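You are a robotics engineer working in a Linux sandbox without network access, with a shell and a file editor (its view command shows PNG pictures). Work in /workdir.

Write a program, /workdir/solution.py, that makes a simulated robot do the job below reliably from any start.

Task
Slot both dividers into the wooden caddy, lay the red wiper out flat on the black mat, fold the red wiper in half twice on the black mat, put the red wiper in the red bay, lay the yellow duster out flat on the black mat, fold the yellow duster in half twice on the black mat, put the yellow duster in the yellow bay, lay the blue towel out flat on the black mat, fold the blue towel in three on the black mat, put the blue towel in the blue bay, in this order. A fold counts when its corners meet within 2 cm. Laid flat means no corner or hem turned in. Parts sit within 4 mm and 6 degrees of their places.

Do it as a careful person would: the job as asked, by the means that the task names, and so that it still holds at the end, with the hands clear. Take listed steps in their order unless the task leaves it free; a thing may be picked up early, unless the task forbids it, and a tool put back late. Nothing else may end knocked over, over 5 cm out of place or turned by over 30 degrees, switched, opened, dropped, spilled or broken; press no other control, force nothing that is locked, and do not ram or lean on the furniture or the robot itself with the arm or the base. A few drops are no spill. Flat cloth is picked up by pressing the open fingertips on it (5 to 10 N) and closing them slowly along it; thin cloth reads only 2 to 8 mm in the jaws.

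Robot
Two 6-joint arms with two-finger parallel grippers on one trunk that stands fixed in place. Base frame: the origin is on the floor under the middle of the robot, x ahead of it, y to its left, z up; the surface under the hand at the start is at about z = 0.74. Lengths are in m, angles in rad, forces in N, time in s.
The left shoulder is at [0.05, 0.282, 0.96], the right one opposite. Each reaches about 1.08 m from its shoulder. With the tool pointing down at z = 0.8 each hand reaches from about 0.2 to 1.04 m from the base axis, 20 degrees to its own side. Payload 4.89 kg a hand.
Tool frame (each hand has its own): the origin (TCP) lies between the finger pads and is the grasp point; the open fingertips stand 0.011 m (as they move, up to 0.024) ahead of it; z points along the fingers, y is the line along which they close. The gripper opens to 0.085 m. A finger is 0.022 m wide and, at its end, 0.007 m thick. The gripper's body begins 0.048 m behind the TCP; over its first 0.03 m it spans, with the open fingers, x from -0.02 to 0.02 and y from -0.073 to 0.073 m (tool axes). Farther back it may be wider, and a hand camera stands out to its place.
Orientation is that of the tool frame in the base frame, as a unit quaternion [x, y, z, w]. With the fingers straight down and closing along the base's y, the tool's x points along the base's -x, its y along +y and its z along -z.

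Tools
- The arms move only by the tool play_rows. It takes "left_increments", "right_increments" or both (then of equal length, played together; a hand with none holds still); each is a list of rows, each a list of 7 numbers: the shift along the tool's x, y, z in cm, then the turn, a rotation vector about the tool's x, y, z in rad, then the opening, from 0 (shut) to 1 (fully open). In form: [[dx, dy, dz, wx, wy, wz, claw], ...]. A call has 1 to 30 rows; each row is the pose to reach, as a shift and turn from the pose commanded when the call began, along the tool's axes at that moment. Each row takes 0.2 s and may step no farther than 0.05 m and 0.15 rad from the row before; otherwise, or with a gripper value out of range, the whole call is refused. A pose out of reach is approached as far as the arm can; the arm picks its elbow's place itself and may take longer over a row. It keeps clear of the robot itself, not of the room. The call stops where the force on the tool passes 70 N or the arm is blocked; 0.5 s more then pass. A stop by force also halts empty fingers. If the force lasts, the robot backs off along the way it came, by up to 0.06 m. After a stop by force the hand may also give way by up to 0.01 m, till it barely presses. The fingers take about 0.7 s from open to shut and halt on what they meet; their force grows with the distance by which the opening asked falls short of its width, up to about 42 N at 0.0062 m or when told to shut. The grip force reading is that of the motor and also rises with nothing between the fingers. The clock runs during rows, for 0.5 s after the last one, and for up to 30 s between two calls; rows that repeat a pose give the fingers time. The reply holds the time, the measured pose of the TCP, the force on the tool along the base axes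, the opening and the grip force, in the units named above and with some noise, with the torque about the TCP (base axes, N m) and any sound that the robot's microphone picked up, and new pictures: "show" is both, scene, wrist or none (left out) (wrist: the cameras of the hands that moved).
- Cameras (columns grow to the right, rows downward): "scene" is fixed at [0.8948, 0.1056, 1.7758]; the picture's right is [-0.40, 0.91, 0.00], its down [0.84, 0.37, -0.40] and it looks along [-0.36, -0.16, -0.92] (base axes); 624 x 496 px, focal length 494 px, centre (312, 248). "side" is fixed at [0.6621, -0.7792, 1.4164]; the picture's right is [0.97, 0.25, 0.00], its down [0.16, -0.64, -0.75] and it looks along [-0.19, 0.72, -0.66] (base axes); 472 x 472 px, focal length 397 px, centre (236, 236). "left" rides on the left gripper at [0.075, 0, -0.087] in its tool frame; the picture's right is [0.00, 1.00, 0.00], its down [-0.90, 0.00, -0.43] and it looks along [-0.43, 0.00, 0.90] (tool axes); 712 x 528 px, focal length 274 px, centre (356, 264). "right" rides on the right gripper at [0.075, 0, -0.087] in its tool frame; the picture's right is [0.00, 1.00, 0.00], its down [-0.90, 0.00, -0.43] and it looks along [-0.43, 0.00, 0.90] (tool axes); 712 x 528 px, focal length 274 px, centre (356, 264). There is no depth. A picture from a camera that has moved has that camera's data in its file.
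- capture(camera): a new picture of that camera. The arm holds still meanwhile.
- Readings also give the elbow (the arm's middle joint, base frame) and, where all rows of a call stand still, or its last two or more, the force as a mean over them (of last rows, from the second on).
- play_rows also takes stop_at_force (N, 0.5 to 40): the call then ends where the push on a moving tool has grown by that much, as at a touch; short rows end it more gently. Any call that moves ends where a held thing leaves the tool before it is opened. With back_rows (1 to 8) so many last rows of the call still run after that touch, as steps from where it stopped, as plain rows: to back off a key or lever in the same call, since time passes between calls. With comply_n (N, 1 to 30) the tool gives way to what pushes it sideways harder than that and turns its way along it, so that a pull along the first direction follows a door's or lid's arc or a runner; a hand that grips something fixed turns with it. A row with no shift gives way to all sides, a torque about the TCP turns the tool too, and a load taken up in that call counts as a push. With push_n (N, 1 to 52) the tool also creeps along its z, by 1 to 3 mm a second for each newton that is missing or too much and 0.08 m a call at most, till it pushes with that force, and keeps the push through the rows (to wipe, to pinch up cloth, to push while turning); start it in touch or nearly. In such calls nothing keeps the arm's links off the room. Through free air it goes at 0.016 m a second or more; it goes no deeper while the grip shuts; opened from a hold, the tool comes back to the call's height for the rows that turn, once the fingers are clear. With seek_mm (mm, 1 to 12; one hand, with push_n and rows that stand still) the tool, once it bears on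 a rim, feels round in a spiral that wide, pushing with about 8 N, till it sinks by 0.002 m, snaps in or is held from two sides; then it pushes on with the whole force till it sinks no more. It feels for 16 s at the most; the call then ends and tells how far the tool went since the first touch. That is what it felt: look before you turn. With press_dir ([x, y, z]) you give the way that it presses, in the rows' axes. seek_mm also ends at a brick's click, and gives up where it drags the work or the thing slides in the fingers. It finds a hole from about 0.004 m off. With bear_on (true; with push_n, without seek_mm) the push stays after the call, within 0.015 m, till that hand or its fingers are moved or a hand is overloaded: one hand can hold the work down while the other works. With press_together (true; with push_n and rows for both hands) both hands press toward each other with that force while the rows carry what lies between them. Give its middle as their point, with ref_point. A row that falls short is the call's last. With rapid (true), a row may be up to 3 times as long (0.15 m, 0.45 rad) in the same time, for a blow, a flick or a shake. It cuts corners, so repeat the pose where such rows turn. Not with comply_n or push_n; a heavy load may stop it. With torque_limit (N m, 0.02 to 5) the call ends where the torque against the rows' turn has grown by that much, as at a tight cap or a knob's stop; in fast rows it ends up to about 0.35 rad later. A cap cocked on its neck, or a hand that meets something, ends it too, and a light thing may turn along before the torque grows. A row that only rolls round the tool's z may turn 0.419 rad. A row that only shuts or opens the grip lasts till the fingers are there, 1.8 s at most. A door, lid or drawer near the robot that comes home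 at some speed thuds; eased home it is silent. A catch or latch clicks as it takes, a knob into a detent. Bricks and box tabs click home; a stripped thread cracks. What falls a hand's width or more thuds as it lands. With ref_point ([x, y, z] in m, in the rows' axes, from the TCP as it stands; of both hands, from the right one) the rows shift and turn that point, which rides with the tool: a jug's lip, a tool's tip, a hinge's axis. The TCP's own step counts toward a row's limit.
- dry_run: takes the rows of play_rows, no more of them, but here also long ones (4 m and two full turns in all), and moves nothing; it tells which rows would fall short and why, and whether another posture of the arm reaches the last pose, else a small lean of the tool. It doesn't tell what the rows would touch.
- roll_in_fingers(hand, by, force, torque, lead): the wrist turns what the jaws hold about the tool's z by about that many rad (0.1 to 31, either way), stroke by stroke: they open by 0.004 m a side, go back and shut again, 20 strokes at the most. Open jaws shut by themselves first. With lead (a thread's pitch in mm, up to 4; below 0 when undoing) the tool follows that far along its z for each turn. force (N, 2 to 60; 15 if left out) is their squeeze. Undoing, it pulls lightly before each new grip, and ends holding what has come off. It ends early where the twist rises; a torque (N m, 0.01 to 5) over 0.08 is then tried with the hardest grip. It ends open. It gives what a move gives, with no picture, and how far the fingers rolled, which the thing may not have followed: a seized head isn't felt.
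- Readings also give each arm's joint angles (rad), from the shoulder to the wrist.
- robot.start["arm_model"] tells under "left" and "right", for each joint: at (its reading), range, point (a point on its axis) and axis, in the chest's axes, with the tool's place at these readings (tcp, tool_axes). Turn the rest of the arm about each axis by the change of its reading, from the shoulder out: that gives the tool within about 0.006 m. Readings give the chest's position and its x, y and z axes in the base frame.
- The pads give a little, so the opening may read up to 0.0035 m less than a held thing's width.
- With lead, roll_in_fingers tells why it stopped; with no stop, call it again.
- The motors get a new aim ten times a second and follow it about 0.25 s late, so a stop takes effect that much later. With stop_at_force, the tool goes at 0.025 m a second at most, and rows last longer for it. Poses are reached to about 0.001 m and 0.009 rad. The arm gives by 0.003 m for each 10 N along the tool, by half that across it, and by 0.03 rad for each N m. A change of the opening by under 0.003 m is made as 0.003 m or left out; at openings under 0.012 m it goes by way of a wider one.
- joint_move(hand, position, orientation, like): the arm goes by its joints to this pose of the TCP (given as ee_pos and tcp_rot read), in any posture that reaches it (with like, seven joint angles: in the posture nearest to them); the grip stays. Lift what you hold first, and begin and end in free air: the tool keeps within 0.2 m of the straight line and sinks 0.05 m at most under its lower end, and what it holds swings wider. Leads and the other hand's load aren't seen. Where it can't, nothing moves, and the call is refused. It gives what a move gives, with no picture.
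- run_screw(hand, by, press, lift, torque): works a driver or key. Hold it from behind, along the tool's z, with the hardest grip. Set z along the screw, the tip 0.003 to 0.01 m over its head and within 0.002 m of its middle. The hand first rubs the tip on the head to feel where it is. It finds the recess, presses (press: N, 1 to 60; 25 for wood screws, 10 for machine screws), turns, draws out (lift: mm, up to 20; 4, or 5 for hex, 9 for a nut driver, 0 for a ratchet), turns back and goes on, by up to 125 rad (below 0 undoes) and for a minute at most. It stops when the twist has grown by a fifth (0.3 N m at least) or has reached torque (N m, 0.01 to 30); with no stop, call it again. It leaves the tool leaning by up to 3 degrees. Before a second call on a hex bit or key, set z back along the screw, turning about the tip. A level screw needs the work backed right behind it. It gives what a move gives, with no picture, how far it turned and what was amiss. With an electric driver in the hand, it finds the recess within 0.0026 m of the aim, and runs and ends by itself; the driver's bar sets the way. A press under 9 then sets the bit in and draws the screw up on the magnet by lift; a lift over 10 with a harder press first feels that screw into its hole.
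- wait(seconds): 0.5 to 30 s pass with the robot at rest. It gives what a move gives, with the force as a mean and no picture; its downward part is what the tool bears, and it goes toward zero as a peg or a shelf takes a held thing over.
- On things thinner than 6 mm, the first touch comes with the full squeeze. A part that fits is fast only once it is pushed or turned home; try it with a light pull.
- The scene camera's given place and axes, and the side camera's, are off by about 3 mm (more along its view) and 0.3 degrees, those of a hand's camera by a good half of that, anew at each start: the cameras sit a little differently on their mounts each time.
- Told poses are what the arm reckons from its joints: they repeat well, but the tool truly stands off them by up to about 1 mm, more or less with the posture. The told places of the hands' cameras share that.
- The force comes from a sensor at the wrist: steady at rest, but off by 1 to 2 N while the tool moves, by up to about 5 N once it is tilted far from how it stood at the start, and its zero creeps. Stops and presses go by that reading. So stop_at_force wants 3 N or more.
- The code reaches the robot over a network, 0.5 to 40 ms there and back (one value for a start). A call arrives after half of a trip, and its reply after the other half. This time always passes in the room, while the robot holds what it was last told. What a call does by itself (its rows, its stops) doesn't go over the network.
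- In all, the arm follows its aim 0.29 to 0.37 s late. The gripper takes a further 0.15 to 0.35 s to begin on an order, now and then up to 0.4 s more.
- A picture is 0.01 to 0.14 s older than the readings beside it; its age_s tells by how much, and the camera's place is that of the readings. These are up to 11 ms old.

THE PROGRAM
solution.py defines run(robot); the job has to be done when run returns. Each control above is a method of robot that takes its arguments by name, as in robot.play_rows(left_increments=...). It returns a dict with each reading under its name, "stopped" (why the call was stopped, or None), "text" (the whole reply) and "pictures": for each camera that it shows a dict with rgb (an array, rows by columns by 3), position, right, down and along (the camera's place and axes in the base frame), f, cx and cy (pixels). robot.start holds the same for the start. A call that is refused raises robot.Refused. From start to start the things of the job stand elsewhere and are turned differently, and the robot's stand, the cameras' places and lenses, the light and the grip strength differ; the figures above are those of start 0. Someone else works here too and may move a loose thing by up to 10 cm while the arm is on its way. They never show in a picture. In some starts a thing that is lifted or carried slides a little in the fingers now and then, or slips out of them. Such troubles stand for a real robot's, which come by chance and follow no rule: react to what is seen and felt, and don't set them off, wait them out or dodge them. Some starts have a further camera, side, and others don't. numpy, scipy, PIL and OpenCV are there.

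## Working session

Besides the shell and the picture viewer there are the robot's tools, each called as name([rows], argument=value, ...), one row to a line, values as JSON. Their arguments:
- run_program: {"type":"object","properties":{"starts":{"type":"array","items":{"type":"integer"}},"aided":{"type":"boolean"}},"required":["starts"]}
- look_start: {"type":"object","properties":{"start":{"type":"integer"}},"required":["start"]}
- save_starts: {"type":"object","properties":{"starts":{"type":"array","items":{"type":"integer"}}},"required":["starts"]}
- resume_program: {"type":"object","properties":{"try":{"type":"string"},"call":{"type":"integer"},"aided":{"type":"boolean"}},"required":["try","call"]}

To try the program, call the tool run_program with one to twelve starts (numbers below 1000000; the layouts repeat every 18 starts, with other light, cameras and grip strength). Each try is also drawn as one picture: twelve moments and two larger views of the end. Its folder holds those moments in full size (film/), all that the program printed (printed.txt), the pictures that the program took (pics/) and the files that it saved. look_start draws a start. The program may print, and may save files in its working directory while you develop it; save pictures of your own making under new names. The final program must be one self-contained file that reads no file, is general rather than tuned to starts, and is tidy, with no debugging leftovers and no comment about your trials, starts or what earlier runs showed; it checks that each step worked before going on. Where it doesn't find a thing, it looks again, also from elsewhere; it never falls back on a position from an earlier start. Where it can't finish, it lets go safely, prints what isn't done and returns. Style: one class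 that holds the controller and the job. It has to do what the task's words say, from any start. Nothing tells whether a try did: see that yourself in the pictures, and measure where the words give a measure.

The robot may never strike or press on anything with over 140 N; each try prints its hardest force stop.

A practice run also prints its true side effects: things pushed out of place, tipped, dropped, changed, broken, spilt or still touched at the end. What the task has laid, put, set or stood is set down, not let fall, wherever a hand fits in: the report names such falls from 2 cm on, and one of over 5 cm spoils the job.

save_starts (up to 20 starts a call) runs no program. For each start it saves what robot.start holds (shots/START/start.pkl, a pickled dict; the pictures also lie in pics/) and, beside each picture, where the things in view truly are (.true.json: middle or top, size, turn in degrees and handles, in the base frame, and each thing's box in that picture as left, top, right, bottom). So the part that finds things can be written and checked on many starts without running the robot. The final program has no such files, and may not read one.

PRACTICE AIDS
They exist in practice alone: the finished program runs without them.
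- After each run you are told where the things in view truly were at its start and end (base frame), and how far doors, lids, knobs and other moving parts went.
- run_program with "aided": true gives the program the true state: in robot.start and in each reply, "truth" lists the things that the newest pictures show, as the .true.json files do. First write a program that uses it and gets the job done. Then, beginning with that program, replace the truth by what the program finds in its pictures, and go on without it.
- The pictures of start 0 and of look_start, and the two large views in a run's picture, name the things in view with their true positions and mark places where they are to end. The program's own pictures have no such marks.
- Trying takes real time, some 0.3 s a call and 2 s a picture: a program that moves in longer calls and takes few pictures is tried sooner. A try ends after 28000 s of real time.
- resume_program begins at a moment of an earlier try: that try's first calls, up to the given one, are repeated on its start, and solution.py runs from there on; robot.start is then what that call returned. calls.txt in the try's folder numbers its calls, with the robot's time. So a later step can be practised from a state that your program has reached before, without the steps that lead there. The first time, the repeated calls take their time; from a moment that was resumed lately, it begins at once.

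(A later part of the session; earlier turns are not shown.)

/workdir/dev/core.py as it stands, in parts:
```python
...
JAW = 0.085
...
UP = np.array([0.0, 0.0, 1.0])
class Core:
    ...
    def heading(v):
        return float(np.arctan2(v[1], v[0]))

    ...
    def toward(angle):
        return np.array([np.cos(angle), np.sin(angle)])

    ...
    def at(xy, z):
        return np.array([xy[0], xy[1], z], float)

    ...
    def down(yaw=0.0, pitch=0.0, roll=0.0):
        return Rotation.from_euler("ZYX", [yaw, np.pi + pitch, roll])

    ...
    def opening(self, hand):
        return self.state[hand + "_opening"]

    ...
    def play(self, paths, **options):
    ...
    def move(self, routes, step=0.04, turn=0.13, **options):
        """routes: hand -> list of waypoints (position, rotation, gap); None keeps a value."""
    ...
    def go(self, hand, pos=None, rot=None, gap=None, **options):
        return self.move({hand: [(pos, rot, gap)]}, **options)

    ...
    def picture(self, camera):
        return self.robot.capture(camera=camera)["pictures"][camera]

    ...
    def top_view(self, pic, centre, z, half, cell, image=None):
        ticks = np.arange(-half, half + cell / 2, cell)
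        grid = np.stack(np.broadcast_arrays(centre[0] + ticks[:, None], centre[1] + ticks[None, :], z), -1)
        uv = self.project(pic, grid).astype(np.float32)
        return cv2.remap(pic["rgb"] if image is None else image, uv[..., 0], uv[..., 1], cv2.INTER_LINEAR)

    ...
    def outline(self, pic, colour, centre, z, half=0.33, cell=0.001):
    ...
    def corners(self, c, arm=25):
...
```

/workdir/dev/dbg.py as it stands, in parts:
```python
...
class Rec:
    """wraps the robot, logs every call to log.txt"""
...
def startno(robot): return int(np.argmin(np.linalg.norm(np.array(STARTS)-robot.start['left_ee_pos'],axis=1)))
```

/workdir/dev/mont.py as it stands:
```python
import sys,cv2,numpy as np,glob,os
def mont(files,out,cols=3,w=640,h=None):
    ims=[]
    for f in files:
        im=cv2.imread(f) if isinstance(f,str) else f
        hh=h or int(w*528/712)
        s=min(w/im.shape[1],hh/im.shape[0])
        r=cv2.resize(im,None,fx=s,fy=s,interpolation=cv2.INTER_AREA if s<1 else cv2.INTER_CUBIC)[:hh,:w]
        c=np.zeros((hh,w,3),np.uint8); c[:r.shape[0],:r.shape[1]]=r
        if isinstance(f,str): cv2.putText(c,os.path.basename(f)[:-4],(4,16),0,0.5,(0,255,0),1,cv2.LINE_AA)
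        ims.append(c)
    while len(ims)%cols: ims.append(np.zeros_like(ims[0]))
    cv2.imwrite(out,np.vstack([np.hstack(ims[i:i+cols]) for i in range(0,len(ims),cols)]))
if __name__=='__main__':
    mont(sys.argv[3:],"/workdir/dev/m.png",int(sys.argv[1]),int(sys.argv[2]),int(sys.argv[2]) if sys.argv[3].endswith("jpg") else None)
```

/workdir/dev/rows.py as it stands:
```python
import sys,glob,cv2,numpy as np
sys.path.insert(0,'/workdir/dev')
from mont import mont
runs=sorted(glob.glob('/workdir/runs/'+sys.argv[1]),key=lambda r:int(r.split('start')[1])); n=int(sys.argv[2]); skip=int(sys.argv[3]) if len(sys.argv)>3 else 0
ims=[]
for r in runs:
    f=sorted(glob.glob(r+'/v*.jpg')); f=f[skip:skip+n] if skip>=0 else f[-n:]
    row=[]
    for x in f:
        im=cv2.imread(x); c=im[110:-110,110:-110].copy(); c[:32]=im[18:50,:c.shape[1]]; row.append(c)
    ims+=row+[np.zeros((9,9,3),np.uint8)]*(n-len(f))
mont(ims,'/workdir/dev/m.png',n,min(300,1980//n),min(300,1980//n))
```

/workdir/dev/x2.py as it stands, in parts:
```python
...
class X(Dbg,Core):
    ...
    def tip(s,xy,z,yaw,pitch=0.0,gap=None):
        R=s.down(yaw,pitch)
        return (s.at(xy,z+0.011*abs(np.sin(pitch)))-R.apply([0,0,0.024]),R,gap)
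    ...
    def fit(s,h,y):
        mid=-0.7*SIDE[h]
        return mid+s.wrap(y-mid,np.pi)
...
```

View /workdir/dev/m2.png

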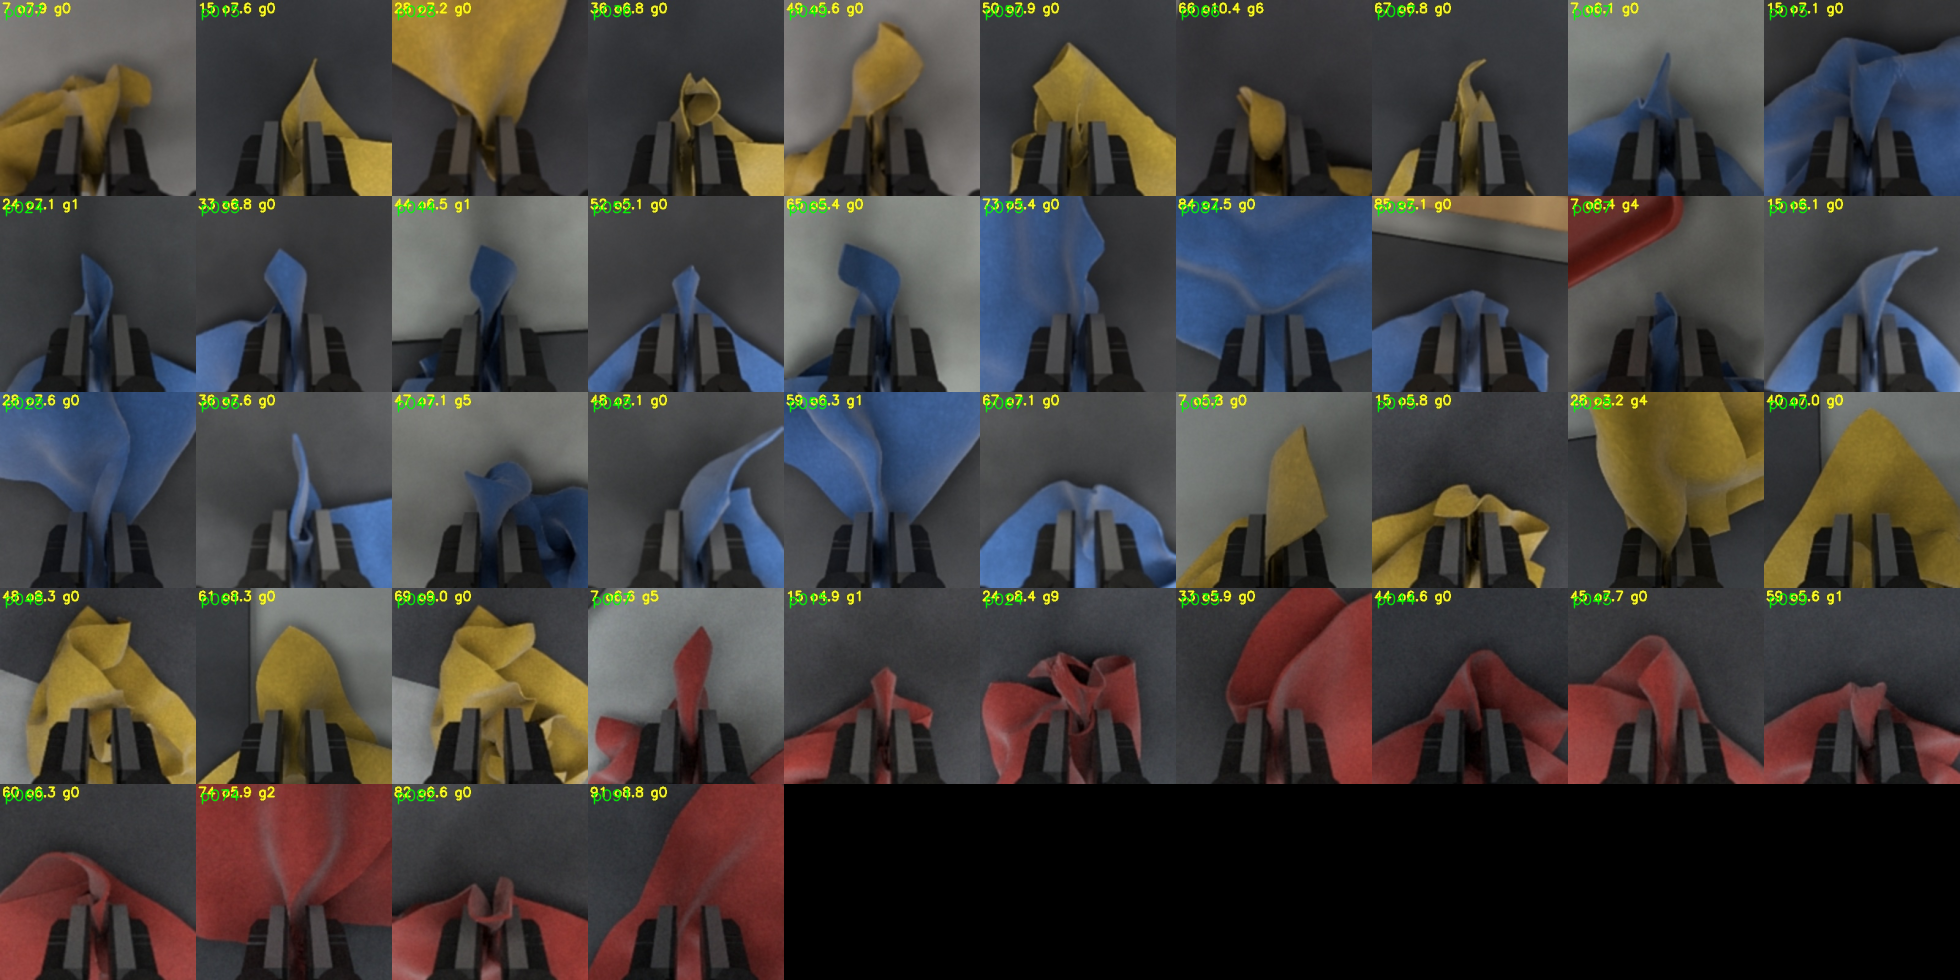

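```bash
cd /workdir; grep -o "lies_open': [0-9.]*" runs/00[5678]*/log.txt | awk -F'[/: ]' '{a[$2]=a[$2]" "$NF} END{for(k in a) print k,a[k]}' | sort; python dev/rows.py '008_start*' 9 -1
```

```text
005_start0  0.22 0.24 0.4 0.56
005_start1  0.33 0.35 0.26 0.54
005_start14  0.23 0.3 0.32 0.47
005_start3  0.3 0.31 0.31 0.66
005_start4  0.3 0.28 0.3 0.4
005_start5  0.21 0.27 0.27 0.43
007_start3  0.66 0.81 0.72
008_start0  0.22 0.16 0.2 0.24 0.41 0.41 0.34 0.34 0.31 0.31 0.28 0.28 0.29
008_start1  0.33 0.5 0.53 0.34 0.49 0.39 0.49 0.49 0.44 0.44 0.42 0.43 0.34
008_start2  0.25 0.45 0.47 0.47 0.82 0.82 0.7 0.34 0.36 0.36 0.39 0.35 0.33
008_start3  0.3 0.33 0.29 0.29 0.3 0.3 0.3 0.32 0.34 0.24 0.3 0.2 0.4
008_start4  0.3 0.54 0.54 0.42 0.61 0.61 0.43 0.34 0.53 0.53 0.53 0.53 0.52
008_start5  0.21 0.26 0.35 0.35 0.43 0.43 0.42 0.42 0.46 0.46 0.46 0.46 0.67
```

View /workdir/dev/m.png

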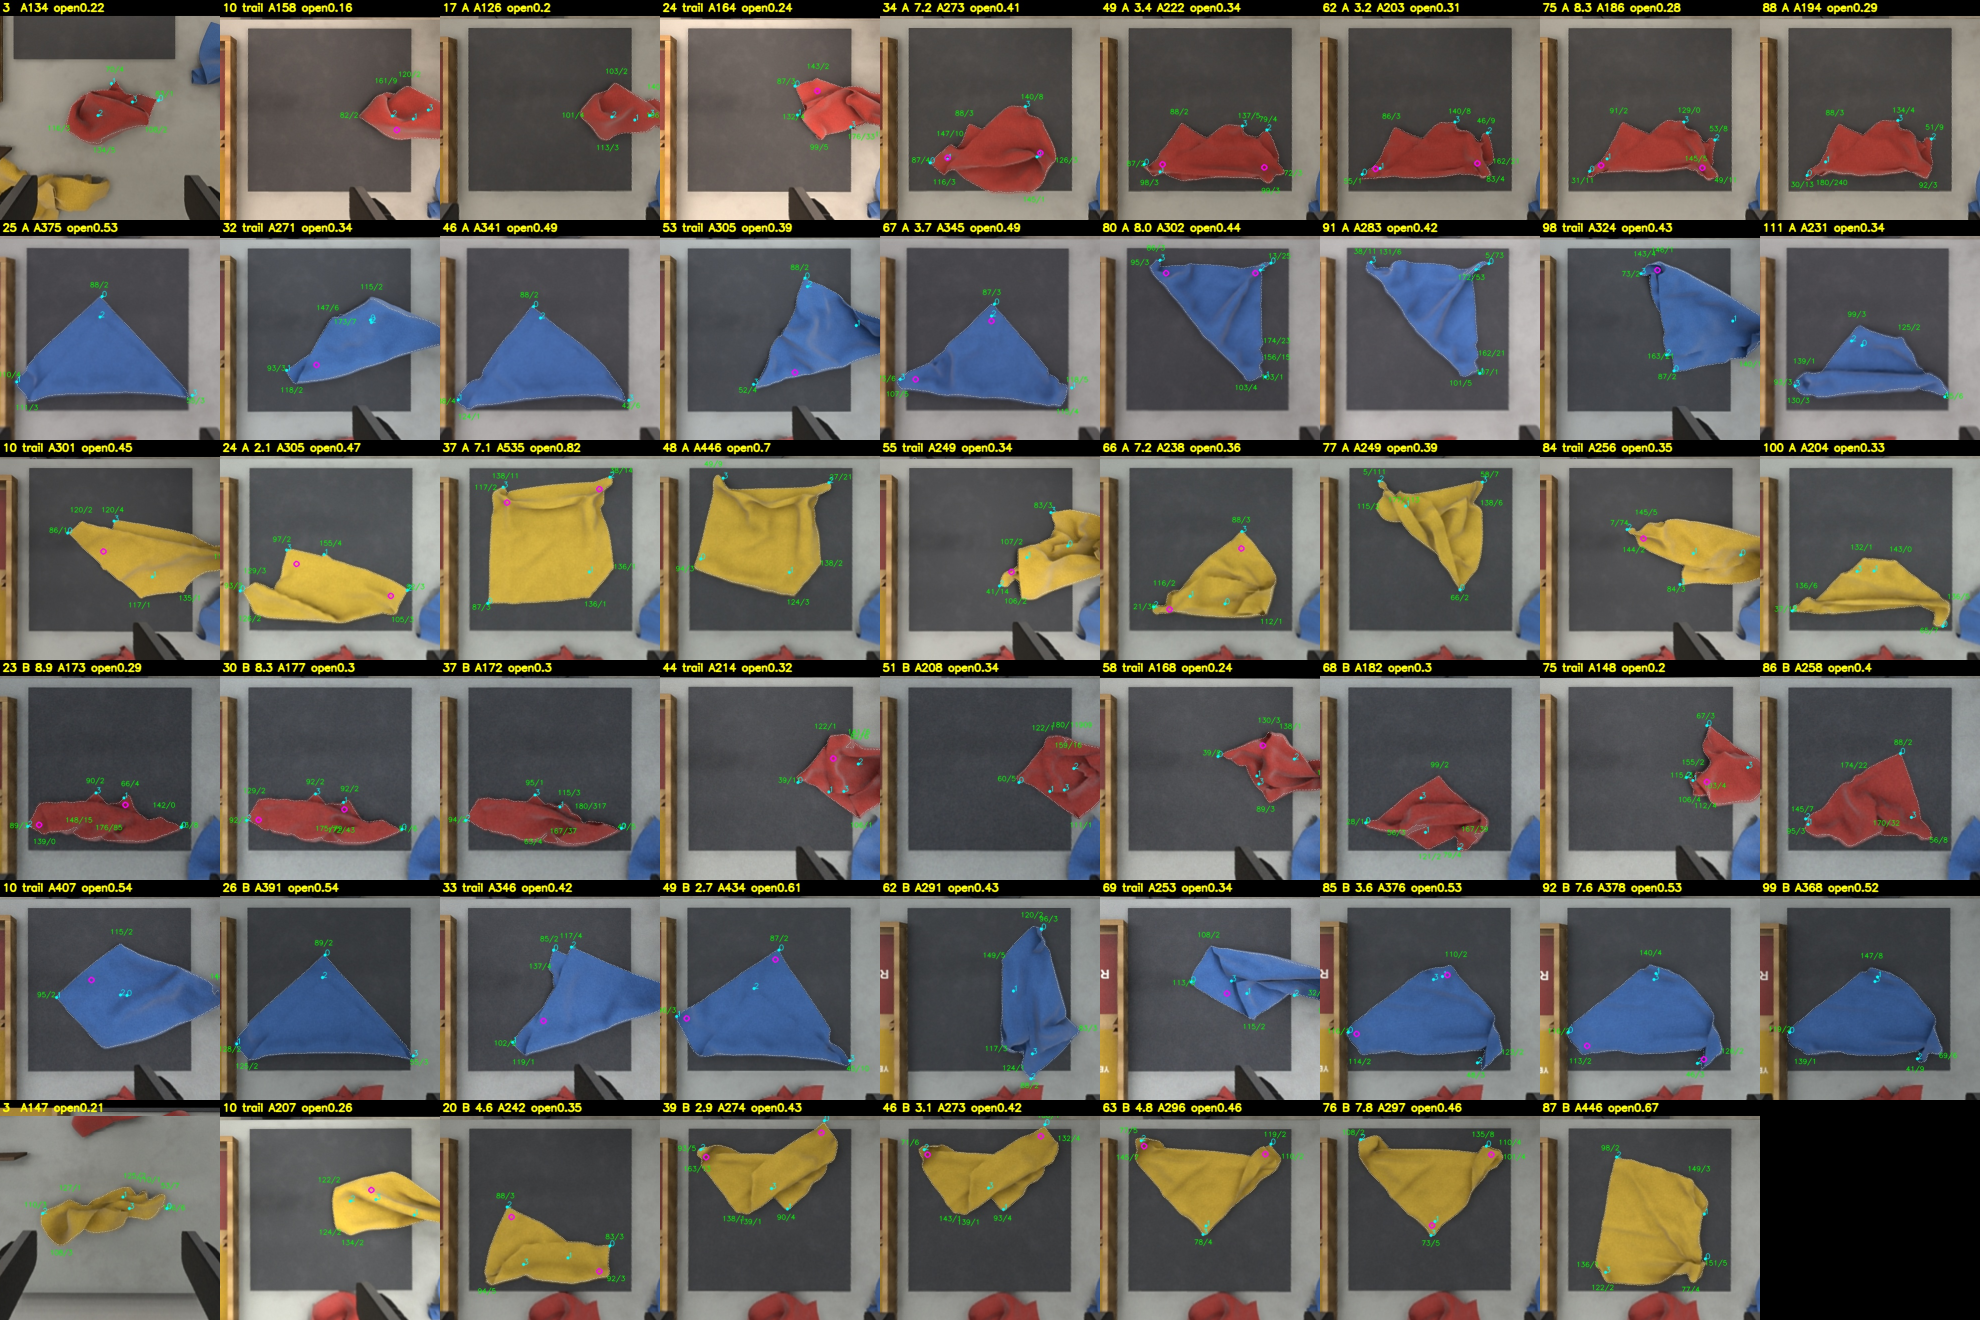

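```bash
cd /workdir; grep -h PINCH runs/010_start{6,7,8,9,10,11}/log.txt | tr -d '\n' | sed 's/  \* PINCH//g' | cut -c1-1500
cat > dev/e10.py <<'E'
def run(robot):
    k=startno(robot); r=Rec(robot); s=X(r); s.mat=m=np.array(r.T['black mat']['top'])
    h='left'; z=0.74
    var,inset,gap,F={0:('A',0.036,0.045,3),1:('A',0.036,0.045,8),2:('B',0.04,0.045,5),3:('H',0.034,0.045,5),4:('A',0.048,0.045,5),5:('A',0.03,0.033,5),8:('B',0.03,0.033,5)}[k]
    t=r.T['blue towel']; home=np.array(t['own_corners'][3])[:2]+[-0.02,0.03]
    def see(tag):
        s.go(h,s.at(home+[0.06,0],0.86),s.down(0),JAW)
        pic=s.picture(h)
        c=s.outline(pic,'blue',home+[0.06,0],0.742,half=0.2)
        im=s.top_view(pic,home+[0.03,0],0.742,0.075,0.0005)[...,::-1].copy(); cv2.putText(im,tag,(3,290),0,0.7,(0,255,255),2,cv2.LINE_AA); cv2.imwrite(f'p{r.n:03d}.jpg',im)
        tc=np.array(r.T['blue towel']['own_corners'][3])
        return min(s.corners(c),key=lambda q:np.linalg.norm(q['point']-tc[:2]))
    kk=see('start')
    for i in range(3):
        u=kk['inward']
        if var=='A': p=kk['point']+u*inset; y=s.heading(u); sh=u*0
        if var=='B': p=kk['point']+u*inset; y=s.fit(h,s.heading(u)+np.pi/2); sh=u*gap*0.45
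        if var=='H':
            e=s.toward(s.heading(u)-np.pi/4); n=s.toward(s.heading(u)+np.pi/4); p=kk['point']+e*inset+n*0.012; y=s.heading(n); sh=e*gap*0.45
        s.move({h:[s.tip(p,z+0.05,y,0,gap),s.tip(p,z+0.004,y)]})
        s.play({h:[(s.pos[h]+s.at(sh,0)*f,s.rot[h],gap*(1-f)) for f in [0,0,0,0,.2,.4,.6,.8,1,1]]},push_n=6); o1=s.opening(h); g1=s.state['left_gripper_force']
        s.go(h,s.pos[h]+UP*0.02)
        y2=y-s.heading(u); sh2=Rotation.from_euler('z',y2-y).apply(s.at(sh,0))
        s.go(h,*s.tip(home+[0.09,0],z+0.12,y2)); o2=s.opening(h)
        s.move({h:[s.tip(home+[0.06,0],z+0.06,y2),s.tip(home+[0.03,0],z+0.006,y2)]}); home=home-[0.008,0]
        pic=s.picture(h); cv2.imwrite(f'p{r.n:03d}.jpg',pic['rgb'][180:360,266:446,::-1])
        s.play({h:[(s.pos[h]-sh2*f,s.rot[h],(gap+0.01)*f) for f in [0,0,0,0,0,.2,.4,.6,.8,1,1]]},push_n=F)
        s.go(h,s.pos[h]+UP*0.04)
        kk=see(f'{var}{inset*1000:.0f} F{F} o{o1*1000:.1f}/{o2*1000:.1f}')
E
cat dev/core.py dev/dbg.py dev/x2.py dev/e10.py > solution.py
```

```text
 [(0.012, 0.0108, 0.2)] [(0.008, 0.0067, 0.3)] [(0.008, 0.0065, 0.5), (0.012, 0.0112, 0.1)] [(0.008, 0.0067, 0.6)] [(0.008, 0.0067, 0.5)] [(0.008, 0.0056, 0.6)] [(0.008, 0.0072, 0.0)] [(0.008, 0.0052, 0.1)] [(0.008, 0.0056, 0.0)] [(0.008, 0.0052, 0.1)] [(0.008, 0.0068, 0.1)] [(0.008, 0.0068, 0.1)] [(0.008, 0.0076, 0.0)] [(0.008, 0.006, 0.5)] [(0.008, 0.0096, 8.0)] [(0.008, 0.0056, 0.3)] [(0.008, 0.0064, 0.3)] [(0.008, 0.0068, 1.2)] [(0.008, 0.0059, 0.1)] [(0.008, 0.0055, 0.4)] [(0.008, 0.0064, 0.6)] [(0.012, 0.0121, 2.8)] [(0.008, 0.0068, 0.0)] [(0.008, 0.0077, 0.4)] [(0.008, 0.0096, 4.8)] [(0.008, 0.0068, 0.3)] [(0.016, 0.0124, 0.2)] [(0.008, 0.0072, 0.1)] [(0.012, 0.0112, 0.1)] [(0.008, 0.0068, 0.8)] [(0.008, 0.0068, 0.2)] [(0.008, 0.0076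, 0.1)] [(0.008, 0.0072, 0.7)] [(0.008, 0.0077, 0.1)] [(0.008, 0.0072, 0.1), (0.008, 0.0077, 0.1)] [(0.008, 0.0077, 0.0), (0.008, 0.0072, 0.1)] [(0.008, 0.0072, 0.1), (0.008, 0.0072, 0.0)] [(0.008, 0.0077, 1.1)] [(0.008, 0.0065, 0.0)] [(0.008, 0.0099, 12.4), (0.012, 0.0112, 0.2)] [(0.008, 0.0068, 0.1), (0.008, 0.0071, 0.0)] [(0.008, 0.0093, 6.0), (0.008, 0.0081, 0.0)]
```

run_program(starts=[0,1,2,3,4,5,8], aided=true)

```text
start 0: the program ran to its end; ended at 52 s after 32 calls; force stops 0; side effects: none; picture: runs/011_start0/film.png
truly, at the start (base frame, m): long divider middle [0.747, -0.226, 0.772], turned -93.0 degrees; short divider middle [0.707, -0.224, 0.772], turned -93.0 degrees; red wiper middle [0.679, 0.157, 0.757], its own corners [[0.66, 0.254, 0.741], [0.626, 0.16, 0.741], [0.69, 0.133, 0.756], [0.663, 0.202, 0.76]], 22% lying open; black mat top [0.412, 0.125, 0.744], turned -90.0 degrees; red bay top [0.372, -0.155, 0.746], turned -90.0 degrees; yellow duster middle [0.84, 0.041, 0.757], its own corners [[0.856, 0.148, 0.744], [0.843, 0.069, 0.741], [0.777, -0.064, 0.741], [0.908, 0.047, 0.741]], 27% lying open; yellow bay top [0.562, -0.155, 0.746], turned -90.0 degrees; blue towel middle [0.606, 0.414, 0.757], its own corners [[0.647, 0.501, 0.741], [0.653, 0.398, 0.741], [0.601, 0.326, 0.741], [0.5, 0.364, 0.741]], 27% lying open; blue bay top [0.467, -0.31, 0.746], turned -90.0 degrees; wooden caddy middle [0.467, -0.225, 0.762], turned -90.0 degrees; divider rest middle [0.727, -0.225, 0.752], turned -93.0 degrees; red scrap tray middle [0.627, 0.565, 0.756], turned -90.0 degrees
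truly, at the end (base frame, m): long divider middle [0.747, -0.226, 0.772], turned -93.0 degrees; short divider middle [0.707, -0.224, 0.772], turned -93.0 degrees; red wiper middle [0.679, 0.157, 0.757], its own corners [[0.66, 0.254, 0.741], [0.626, 0.16, 0.741], [0.69, 0.133, 0.756], [0.663, 0.202, 0.76]], 22% lying open; black mat top [0.412, 0.125, 0.744], turned -90.0 degrees; red bay top [0.372, -0.155, 0.746], turned -90.0 degrees; yellow duster middle [0.84, 0.041, 0.757], its own corners [[0.856, 0.148, 0.744], [0.843, 0.069, 0.741], [0.777, -0.064, 0.741], [0.908, 0.047, 0.741]], 27% lying open; yellow bay top [0.562, -0.155, 0.746], turned -90.0 degrees; blue towel middle [0.583, 0.402, 0.755], its own corners [[0.686, 0.493, 0.741], [0.64, 0.404, 0.741], [0.563, 0.333, 0.741], [0.459, 0.39, 0.742]], 35% lying open; blue bay top [0.467, -0.31, 0.746], turned -90.0 degrees; red scrap tray middle [0.627, 0.565, 0.756], turned -90.0 degrees; wooden caddy middle [0.467, -0.225, 0.762], turned -90.0 degrees; blue impeller middle [0.577, 0.69, 0.758], turned -78.0 degrees; divider rest middle [0.727, -0.225, 0.752], turned -93.0 degrees; cracked impeller middle [0.687, 0.69, 0.758], turned -90.0 degrees

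start 1: the program ran to its end; ended at 60 s after 32 calls; force stops 0; side effects: none; picture: runs/011_start1/film.png
truly, at the start (base frame, m): long divider middle [0.806, -0.235, 0.772], turned -95.0 degrees; short divider middle [0.766, -0.232, 0.772], turned -95.0 degrees; red wiper middle [0.73, -0.007, 0.757], its own corners [[0.682, 0.086, 0.741], [0.691, -0.011, 0.741], [0.792, -0.046, 0.741], [0.757, 0.059, 0.741]], 25% lying open; black mat top [0.462, 0.025, 0.744], turned -90.0 degrees; red bay top [0.422, -0.255, 0.746], turned -90.0 degrees; yellow duster middle [0.959, 0.036, 0.754], its own corners [[0.949, 0.148, 0.745], [0.959, 0.052, 0.741], [0.945, -0.09, 0.741], [1.03, 0.049, 0.741]], 26% lying open; yellow bay top [0.612, -0.255, 0.746], turned -90.0 degrees; blue towel middle [0.72, 0.284, 0.754], its own corners [[0.732, 0.382, 0.741], [0.773, 0.289, 0.741], [0.73, 0.195, 0.741], [0.595, 0.231, 0.741]], 33% lying open; blue bay top [0.517, -0.41, 0.746], turned -90.0 degrees; wooden caddy middle [0.517, -0.325, 0.762], turned -90.0 degrees; divider rest middle [0.786, -0.234, 0.752], turned -95.0 degrees
truly, at the end (base frame, m): long divider middle [0.806, -0.235, 0.772], turned -95.0 degrees; short divider middle [0.766, -0.232, 0.772], turned -95.0 degrees; red wiper middle [0.73, -0.007, 0.757], its own corners [[0.682, 0.086, 0.741], [0.691, -0.011, 0.741], [0.792, -0.046, 0.741], [0.757, 0.059, 0.741]], 25% lying open; black mat top [0.462, 0.025, 0.744], turned -90.0 degrees; red bay top [0.422, -0.255, 0.746], turned -90.0 degrees; yellow duster middle [0.959, 0.036, 0.754], its own corners [[0.949, 0.148, 0.745], [0.959, 0.052, 0.741], [0.945, -0.09, 0.741], [1.03, 0.049, 0.741]], 26% lying open; yellow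 bay top [0.612, -0.255, 0.746], turned -90.0 degrees; blue towel middle [0.694, 0.282, 0.755], its own corners [[0.751, 0.394, 0.741], [0.773, 0.289, 0.741], [0.657, 0.18, 0.741], [0.542, 0.273, 0.743]], 42% lying open; blue bay top [0.517, -0.41, 0.746], turned -90.0 degrees; red scrap tray middle [0.677, 0.465, 0.756], turned -90.0 degrees; wooden caddy middle [0.517, -0.325, 0.762], turned -90.0 degrees; blue impeller middle [0.627, 0.59, 0.758], turned -78.0 degrees; divider rest middle [0.786, -0.234, 0.752], turned -95.0 degrees; cracked impeller middle [0.737, 0.59, 0.758], turned -90.0 degrees

start 2: the program ran to its end; ended at 56 s after 32 calls; force stops 0; side effects: none; picture: runs/011_start2/film.png
truly, at the start (base frame, m): long divider middle [0.865, -0.258, 0.772], turned -88.0 degrees; short divider middle [0.825, -0.259, 0.772], turned -88.0 degrees; red wiper middle [0.769, 0.092, 0.758], its own corners [[0.74, 0.187, 0.756], [0.711, 0.093, 0.741], [0.817, 0.056, 0.741], [0.773, 0.172, 0.741]], 27% lying open; black mat top [0.512, 0.075, 0.744], turned -90.0 degrees; red bay top [0.472, -0.205, 0.746], turned -90.0 degrees; yellow duster middle [0.967, 0.114, 0.754], its own corners [[0.963, 0.228, 0.741], [0.952, 0.137, 0.74], [0.959, -0.035, 0.741], [0.984, 0.149, 0.75]], 25% lying open; yellow bay top [0.662, -0.205, 0.746], turned -90.0 degrees; blue towel middle [0.684, 0.349, 0.756], its own corners [[0.716, 0.425, 0.741], [0.714, 0.32, 0.741], [0.681, 0.248, 0.741], [0.562, 0.387, 0.742]], 35% lying open; blue bay top [0.567, -0.36, 0.746], turned -90.0 degrees; wooden caddy middle [0.567, -0.275, 0.762], turned -90.0 degrees; red scrap tray middle [0.727, 0.515, 0.756], turned -90.0 degrees; divider rest middle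 [0.845, -0.259, 0.752], turned -88.0 degrees; blue impeller middle [0.677, 0.64, 0.758], turned -78.0 degrees
truly, at the end (base frame, m): long divider middle [0.865, -0.258, 0.772], turned -88.0 degrees; short divider middle [0.825, -0.259, 0.772], turned -88.0 degrees; red wiper middle [0.769, 0.092, 0.758], its own corners [[0.74, 0.187, 0.756], [0.711, 0.093, 0.741], [0.817, 0.056, 0.741], [0.773, 0.172, 0.741]], 27% lying open; black mat top [0.512, 0.075, 0.744], turned -90.0 degrees; red bay top [0.472, -0.205, 0.746], turned -90.0 degrees; yellow duster middle [0.967, 0.114, 0.754], its own corners [[0.963, 0.228, 0.741], [0.952, 0.137, 0.74], [0.959, -0.035, 0.741], [0.984, 0.149, 0.75]], 25% lying open; yellow bay top [0.662, -0.205, 0.746], turned -90.0 degrees; blue towel middle [0.631, 0.391, 0.753], its own corners [[0.751, 0.456, 0.741], [0.69, 0.343, 0.741], [0.554, 0.291, 0.741], [0.504, 0.415, 0.743]], 44% lying open; blue bay top [0.567, -0.36, 0.746], turned -90.0 degrees; red scrap tray middle [0.727, 0.515, 0.756], turned -90.0 degrees; blue impeller middle [0.677, 0.64, 0.758], turned -78.0 degrees; cracked impeller middle [0.787, 0.64, 0.758], turned -90.0 degrees; wooden caddy middle [0.567, -0.275, 0.762], turned -90.0 degrees; bronze pump body middle [0.717, 0.79, 0.78], turned -90.0 degrees; divider rest middle [0.845, -0.259, 0.752], turned -88.0 degrees

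start 3: the program ran to its end; ended at 47 s after 32 calls; force stops 0; side effects: none; picture: runs/011_start3/film.png
truly, at the start (base frame, m): long divider middle [0.759, -0.328, 0.772], turned -72.0 degrees; short divider middle [0.721, -0.34, 0.772], turned -72.0 degrees; red wiper middle [0.678, 0.01, 0.754], its own corners [[0.61, 0.095, 0.741], [0.616, 0.013, 0.741], [0.701, -0.025, 0.741], [0.677, 0.074, 0.745]], 30% lying open; black mat top [0.412, 0.025, 0.744], turned -90.0 degrees; red bay top [0.372, -0.255, 0.746], turned -90.0 degrees; yellow duster middle [0.821, 0.035, 0.753], its own corners [[0.815, 0.149, 0.743], [0.803, 0.058, 0.74], [0.768, -0.093, 0.741], [0.904, 0.06, 0.741]], 32% lying open; yellow bay top [0.562, -0.255, 0.746], turned -90.0 degrees; blue towel middle [0.629, 0.283, 0.758], its own corners [[0.653, 0.384, 0.741], [0.683, 0.272, 0.741], [0.654, 0.191, 0.741], [0.504, 0.235, 0.741]], 33% lying open; blue bay top [0.467, -0.41, 0.746], turned -90.0 degrees; wooden caddy middle [0.467, -0.325, 0.762], turned -90.0 degrees; divider rest middle [0.74, -0.334, 0.752], turned -72.0 degrees; red scrap tray middle [0.627, 0.465, 0.756], turned -90.0 degrees
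truly, at the end (base frame, m): long divider middle [0.759, -0.328, 0.772], turned -72.0 degrees; short divider middle [0.721, -0.34, 0.772], turned -72.0 degrees; red wiper middle [0.678, 0.01, 0.754], its own corners [[0.61, 0.095, 0.741], [0.616, 0.013, 0.741], [0.701, -0.025, 0.741], [0.677, 0.074, 0.745]], 30% lying open; black mat top [0.412, 0.025, 0.744], turned -90.0 degrees; red bay top [0.372, -0.255, 0.746], turned -90.0 degrees; yellow duster middle [0.821, 0.035, 0.753], its own corners [[0.815, 0.149, 0.743], [0.803, 0.058, 0.74], [0.768, -0.093, 0.741], [0.904, 0.06, 0.741]], 32% lying open; yellow bay top [0.562, -0.255, 0.746], turned -90.0 degrees; blue towel middle [0.611, 0.293, 0.756], its own corners [[0.699, 0.389, 0.741], [0.681, 0.274, 0.741], [0.569, 0.201, 0.741], [0.465, 0.312, 0.744]], 38% lying open; blue bay top [0.467, -0.41, 0.746], turned -90.0 degrees; red scrap tray middle [0.627, 0.465, 0.756], turned -90.0 degrees; wooden caddy middle [0.467, -0.325, 0.762], turned -90.0 degrees; blue impeller middle [0.577, 0.59, 0.758], turned -78.0 degrees; cracked impeller middle [0.687, 0.59, 0.758], turned -90.0 degrees; divider rest middle [0.74, -0.334, 0.752], turned -72.0 degrees

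start 4: the program ran to its end; ended at 60 s after 32 calls; force stops 0; side effects: none; picture: runs/011_start4/film.png
truly, at the start (base frame, m): long divider middle [0.807, -0.296, 0.772], turned -84.0 degrees; short divider middle [0.767, -0.3, 0.772], turned -84.0 degrees; red wiper middle [0.713, 0.046, 0.756], its own corners [[0.658, 0.137, 0.741], [0.666, 0.048, 0.741], [0.756, 0.022, 0.741], [0.737, 0.111, 0.743]], 22% lying open; black mat top [0.462, 0.025, 0.744], turned -90.0 degrees; red bay top [0.422, -0.255, 0.746], turned -90.0 degrees; yellow duster middle [0.926, 0.032, 0.754], its own corners [[0.902, 0.147, 0.741], [0.901, 0.059, 0.741], [0.915, -0.089, 0.741], [1.004, 0.055, 0.741]], 30% lying open; yellow bay top [0.612, -0.255, 0.746], turned -90.0 degrees; blue towel middle [0.677, 0.297, 0.757], its own corners [[0.746, 0.383, 0.741], [0.731, 0.27, 0.741], [0.674, 0.212, 0.741], [0.557, 0.255, 0.741]], 30% lying open; blue bay top [0.517, -0.41, 0.746], turned -90.0 degrees; divider rest middle [0.787, -0.298, 0.752], turned -84.0 degrees; wooden caddy middle [0.517, -0.325, 0.762], turned -90.0 degrees; short stitching lock middle [0.672, -0.64, 0.748], turned -96.0 degrees; long stitching lock middle [0.802, -0.64, 0.748], turned -87.0 degrees; long stitching lock middle [0.672, -0.69, 0.748], turned -90.0 degrees; medium stitching lock middle [0.802, -0.69, 0.748], turned -93.0 degrees
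truly, at the end (base frame, m): long divider middle [0.807, -0.296, 0.772], turned -84.0 degrees; short divider middle [0.767, -0.3, 0.772], turned -84.0 degrees; red wiper middle [0.713, 0.046, 0.756], its own corners [[0.658, 0.137, 0.741], [0.666, 0.048, 0.741], [0.756, 0.022, 0.741], [0.737, 0.111, 0.743]], 22% lying open; black mat top [0.462, 0.025, 0.744], turned -90.0 degrees; red bay top [0.422, -0.255, 0.746], turned -90.0 degrees; yellow duster middle [0.926, 0.032, 0.754], its own corners [[0.902, 0.147, 0.741], [0.901, 0.059, 0.741], [0.915, -0.089, 0.741], [1.004, 0.055, 0.741]], 30% lying open; yellow bay top [0.612, -0.255, 0.746], turned -90.0 degrees; blue towel middle [0.65, 0.288, 0.752], its own corners [[0.717, 0.405, 0.741], [0.738, 0.27, 0.741], [0.619, 0.208, 0.741], [0.499, 0.29, 0.741]], 42% lying open; blue bay top [0.517, -0.41, 0.746], turned -90.0 degrees; red scrap tray middle [0.677, 0.465, 0.756], turned -90.0 degrees; blue impeller middle [0.627, 0.59, 0.758], turned -78.0 degrees; divider rest middle [0.787, -0.298, 0.752], turned -84.0 degrees; wooden caddy middle [0.517, -0.325, 0.762], turned -90.0 degrees; cracked impeller middle [0.737, 0.59, 0.758], turned -90.0 degrees; short stitching lock middle [0.672, -0.64, 0.748], turned -96.0 degrees; long stitching lock middle [0.802, -0.64, 0.748], turned -87.0 degrees

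start 5: the program ran to its end; ended at 59 s after 32 calls; force stops 0; side effects: none; picture: runs/011_start5/film.png
truly, at the start (base frame, m): long divider middle [0.761, -0.22, 0.772], turned -88.0 degrees; short divider middle [0.721, -0.221, 0.772], turned -88.0 degrees; red wiper middle [0.653, 0.142, 0.754], its own corners [[0.596, 0.221, 0.741], [0.612, 0.161, 0.741], [0.692, 0.138, 0.763], [0.605, 0.202, 0.748]], 25% lying open; black mat top [0.412, 0.125, 0.744], turned -90.0 degrees; red bay top [0.372, -0.155, 0.746], turned -90.0 degrees; yellow duster middle [0.87, 0.131, 0.754], its own corners [[0.867, 0.245, 0.743], [0.844, 0.157, 0.74], [0.877, -0.004, 0.741], [0.867, 0.17, 0.76]], 21% lying open; yellow bay top [0.562, -0.155, 0.746], turned -90.0 degrees; blue towel middle [0.619, 0.416, 0.759], its own corners [[0.63, 0.484, 0.744], [0.669, 0.4, 0.741], [0.603, 0.33, 0.741], [0.506, 0.376, 0.741]], 27% lying open; blue bay top [0.467, -0.31, 0.746], turned -90.0 degrees; divider rest middle [0.741, -0.221, 0.752], turned -88.0 degrees; wooden caddy middle [0.467, -0.225, 0.762], turned -90.0 degrees; red scrap tray middle [0.627, 0.565, 0.756], turned -90.0 degrees
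truly, at the end (base frame, m): long divider middle [0.761, -0.22, 0.772], turned -88.0 degrees; short divider middle [0.721, -0.221, 0.772], turned -88.0 degrees; red wiper middle [0.653, 0.142, 0.754], its own corners [[0.596, 0.221, 0.741], [0.612, 0.161, 0.741], [0.692, 0.138, 0.763], [0.605, 0.202, 0.748]], 25% lying open; black mat top [0.412, 0.125, 0.744], turned -90.0 degrees; red bay top [0.372, -0.155, 0.746], turned -90.0 degrees; yellow duster middle [0.87, 0.131, 0.754], its own corners [[0.867, 0.245, 0.743], [0.844, 0.157, 0.74], [0.877, -0.004, 0.741], [0.867, 0.17, 0.76]], 21% lying open; yellow bay top [0.562, -0.155, 0.746], turned -90.0 degrees; blue towel middle [0.598, 0.411, 0.756], its own corners [[0.625, 0.476, 0.741], [0.66, 0.398, 0.741], [0.568, 0.308, 0.741], [0.454, 0.408, 0.751]], 39% lying open; blue bay top [0.467, -0.31, 0.746], turned -90.0 degrees; red scrap tray middle [0.627, 0.565, 0.756], turned -90.0 degrees; blue impeller middle [0.577, 0.69, 0.758], turned -78.0 degrees; divider rest middle [0.741, -0.221, 0.752], turned -88.0 degrees; wooden caddy middle [0.467, -0.225, 0.762], turned -90.0 degrees; cracked impeller middle [0.687, 0.69, 0.758], turned -90.0 degrees

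start 8: the program ran to its end; ended at 54 s after 32 calls; force stops 0; side effects: none; picture: runs/011_start8/film.png
truly, at the start (base frame, m): long divider middle [0.869, -0.218, 0.772], turned -72.0 degrees; short divider middle [0.831, -0.231, 0.772], turned -72.0 degrees; red wiper middle [0.775, 0.136, 0.758], its own corners [[0.716, 0.223, 0.758], [0.71, 0.139, 0.742], [0.831, 0.101, 0.741], [0.793, 0.208, 0.741]], 24% lying open; black mat top [0.512, 0.125, 0.744], turned -90.0 degrees; red bay top [0.472, -0.155, 0.746], turned -90.0 degrees; yellow duster middle [0.973, 0.147, 0.753], its own corners [[0.956, 0.261, 0.741], [0.949, 0.17, 0.74], [0.94, 0.021, 0.741], [0.976, 0.175, 0.763]], 23% lying open; yellow bay top [0.662, -0.155, 0.746], turned -90.0 degrees; blue towel middle [0.685, 0.417, 0.757], its own corners [[0.704, 0.509, 0.741], [0.726, 0.397, 0.741], [0.666, 0.329, 0.741], [0.572, 0.373, 0.741]], 26% lying open; blue bay top [0.567, -0.31, 0.746], turned -90.0 degrees; long stitching lock middle [0.722, -0.59, 0.748], turned -90.0 degrees; short stitching lock middle [0.722, -0.54, 0.748], turned -96.0 degrees; medium stitching lock middle [0.722, -0.64, 0.748], turned -84.0 degrees; red scrap tray middle [0.727, 0.565, 0.756], turned -90.0 degrees
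truly, at the end (base frame, m): long divider middle [0.869, -0.218, 0.772], turned -72.0 degrees; short divider middle [0.831, -0.231, 0.772], turned -72.0 degrees; red wiper middle [0.775, 0.136, 0.758], its own corners [[0.716, 0.223, 0.758], [0.71, 0.139, 0.742], [0.831, 0.101, 0.741], [0.793, 0.208, 0.741]], 24% lying open; black mat top [0.512, 0.125, 0.744], turned -90.0 degrees; red bay top [0.472, -0.155, 0.746], turned -90.0 degrees; yellow duster middle [0.973, 0.147, 0.753], its own corners [[0.956, 0.261, 0.741], [0.949, 0.17, 0.74], [0.94, 0.021, 0.741], [0.976, 0.175, 0.763]], 23% lying open; yellow bay top [0.662, -0.155, 0.746], turned -90.0 degrees; blue towel middle [0.672, 0.412, 0.756], its own corners [[0.708, 0.509, 0.741], [0.726, 0.397, 0.741], [0.659, 0.319, 0.741], [0.526, 0.41, 0.742]], 37% lying open; blue bay top [0.567, -0.31, 0.746], turned -90.0 degrees; red scrap tray middle [0.727, 0.565, 0.756], turned -90.0 degrees; blue impeller middle [0.677, 0.69, 0.758], turned -78.0 degrees; cracked impeller middle [0.787, 0.69, 0.758], turned -90.0 degrees; long stitching lock middle [0.722, -0.59, 0.748], turned -90.0 degrees; short stitching lock middle [0.722, -0.54, 0.748], turned -96.0 degrees; medium stitching lock middle [0.722, -0.64, 0.748], turned -84.0 degrees
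```

```bash
cd /workdir; sed -n 3,12p runs/011_start1/log.txt | cut -c1-250; python dev/mont.py 7 260 runs/011_start*/p0*.jpg
```

```text
#3 3.9  | L [0.6304, 0.239, 0.7679] F[-0.1, 0.2, 0.1] o45.2 g0.2 j6 0.363
#4 7.8 {'push_n': 6} | L [0.6309, 0.2389, 0.7667] F[0.8, 0.3, 4.3] o2.3 g16.0 j6 0.365
#5 8.6  | L [0.6302, 0.239, 0.7842] F[-0.5, 0.1, -0.4] o2.0 g15.7 j6 0.365
#6 9.9  | L [0.6653, 0.2613, 0.8843] F[-0.1, -0.4, -0.7] o2.0 g15.5 j6 0.042
#7 11.4  | L [0.6048, 0.261, 0.7701] F[-0.1, 0.5, 0.2] o2.0 g15.6 j6 0.049
#8 11.4 capture{'camera': 'left'}
#9 15.7 {'push_n': 8} | L [0.605, 0.2606, 0.762] F[-1.5, 0.4, 7.5] o56.0 g0.3 j6 0.049
#10 16.8  | L [0.605, 0.2606, 0.7988] F[-0.3, 0.2, -0.5] o55.3 g0.1 j6 0.049
#11 18.5  | L [0.6272, 0.2609, 0.8606] F[-0.4, 0.1, -0.5] o85.1 g0.1 j6 0.045
#12 18.5 capture{'camera': 'left'}
```

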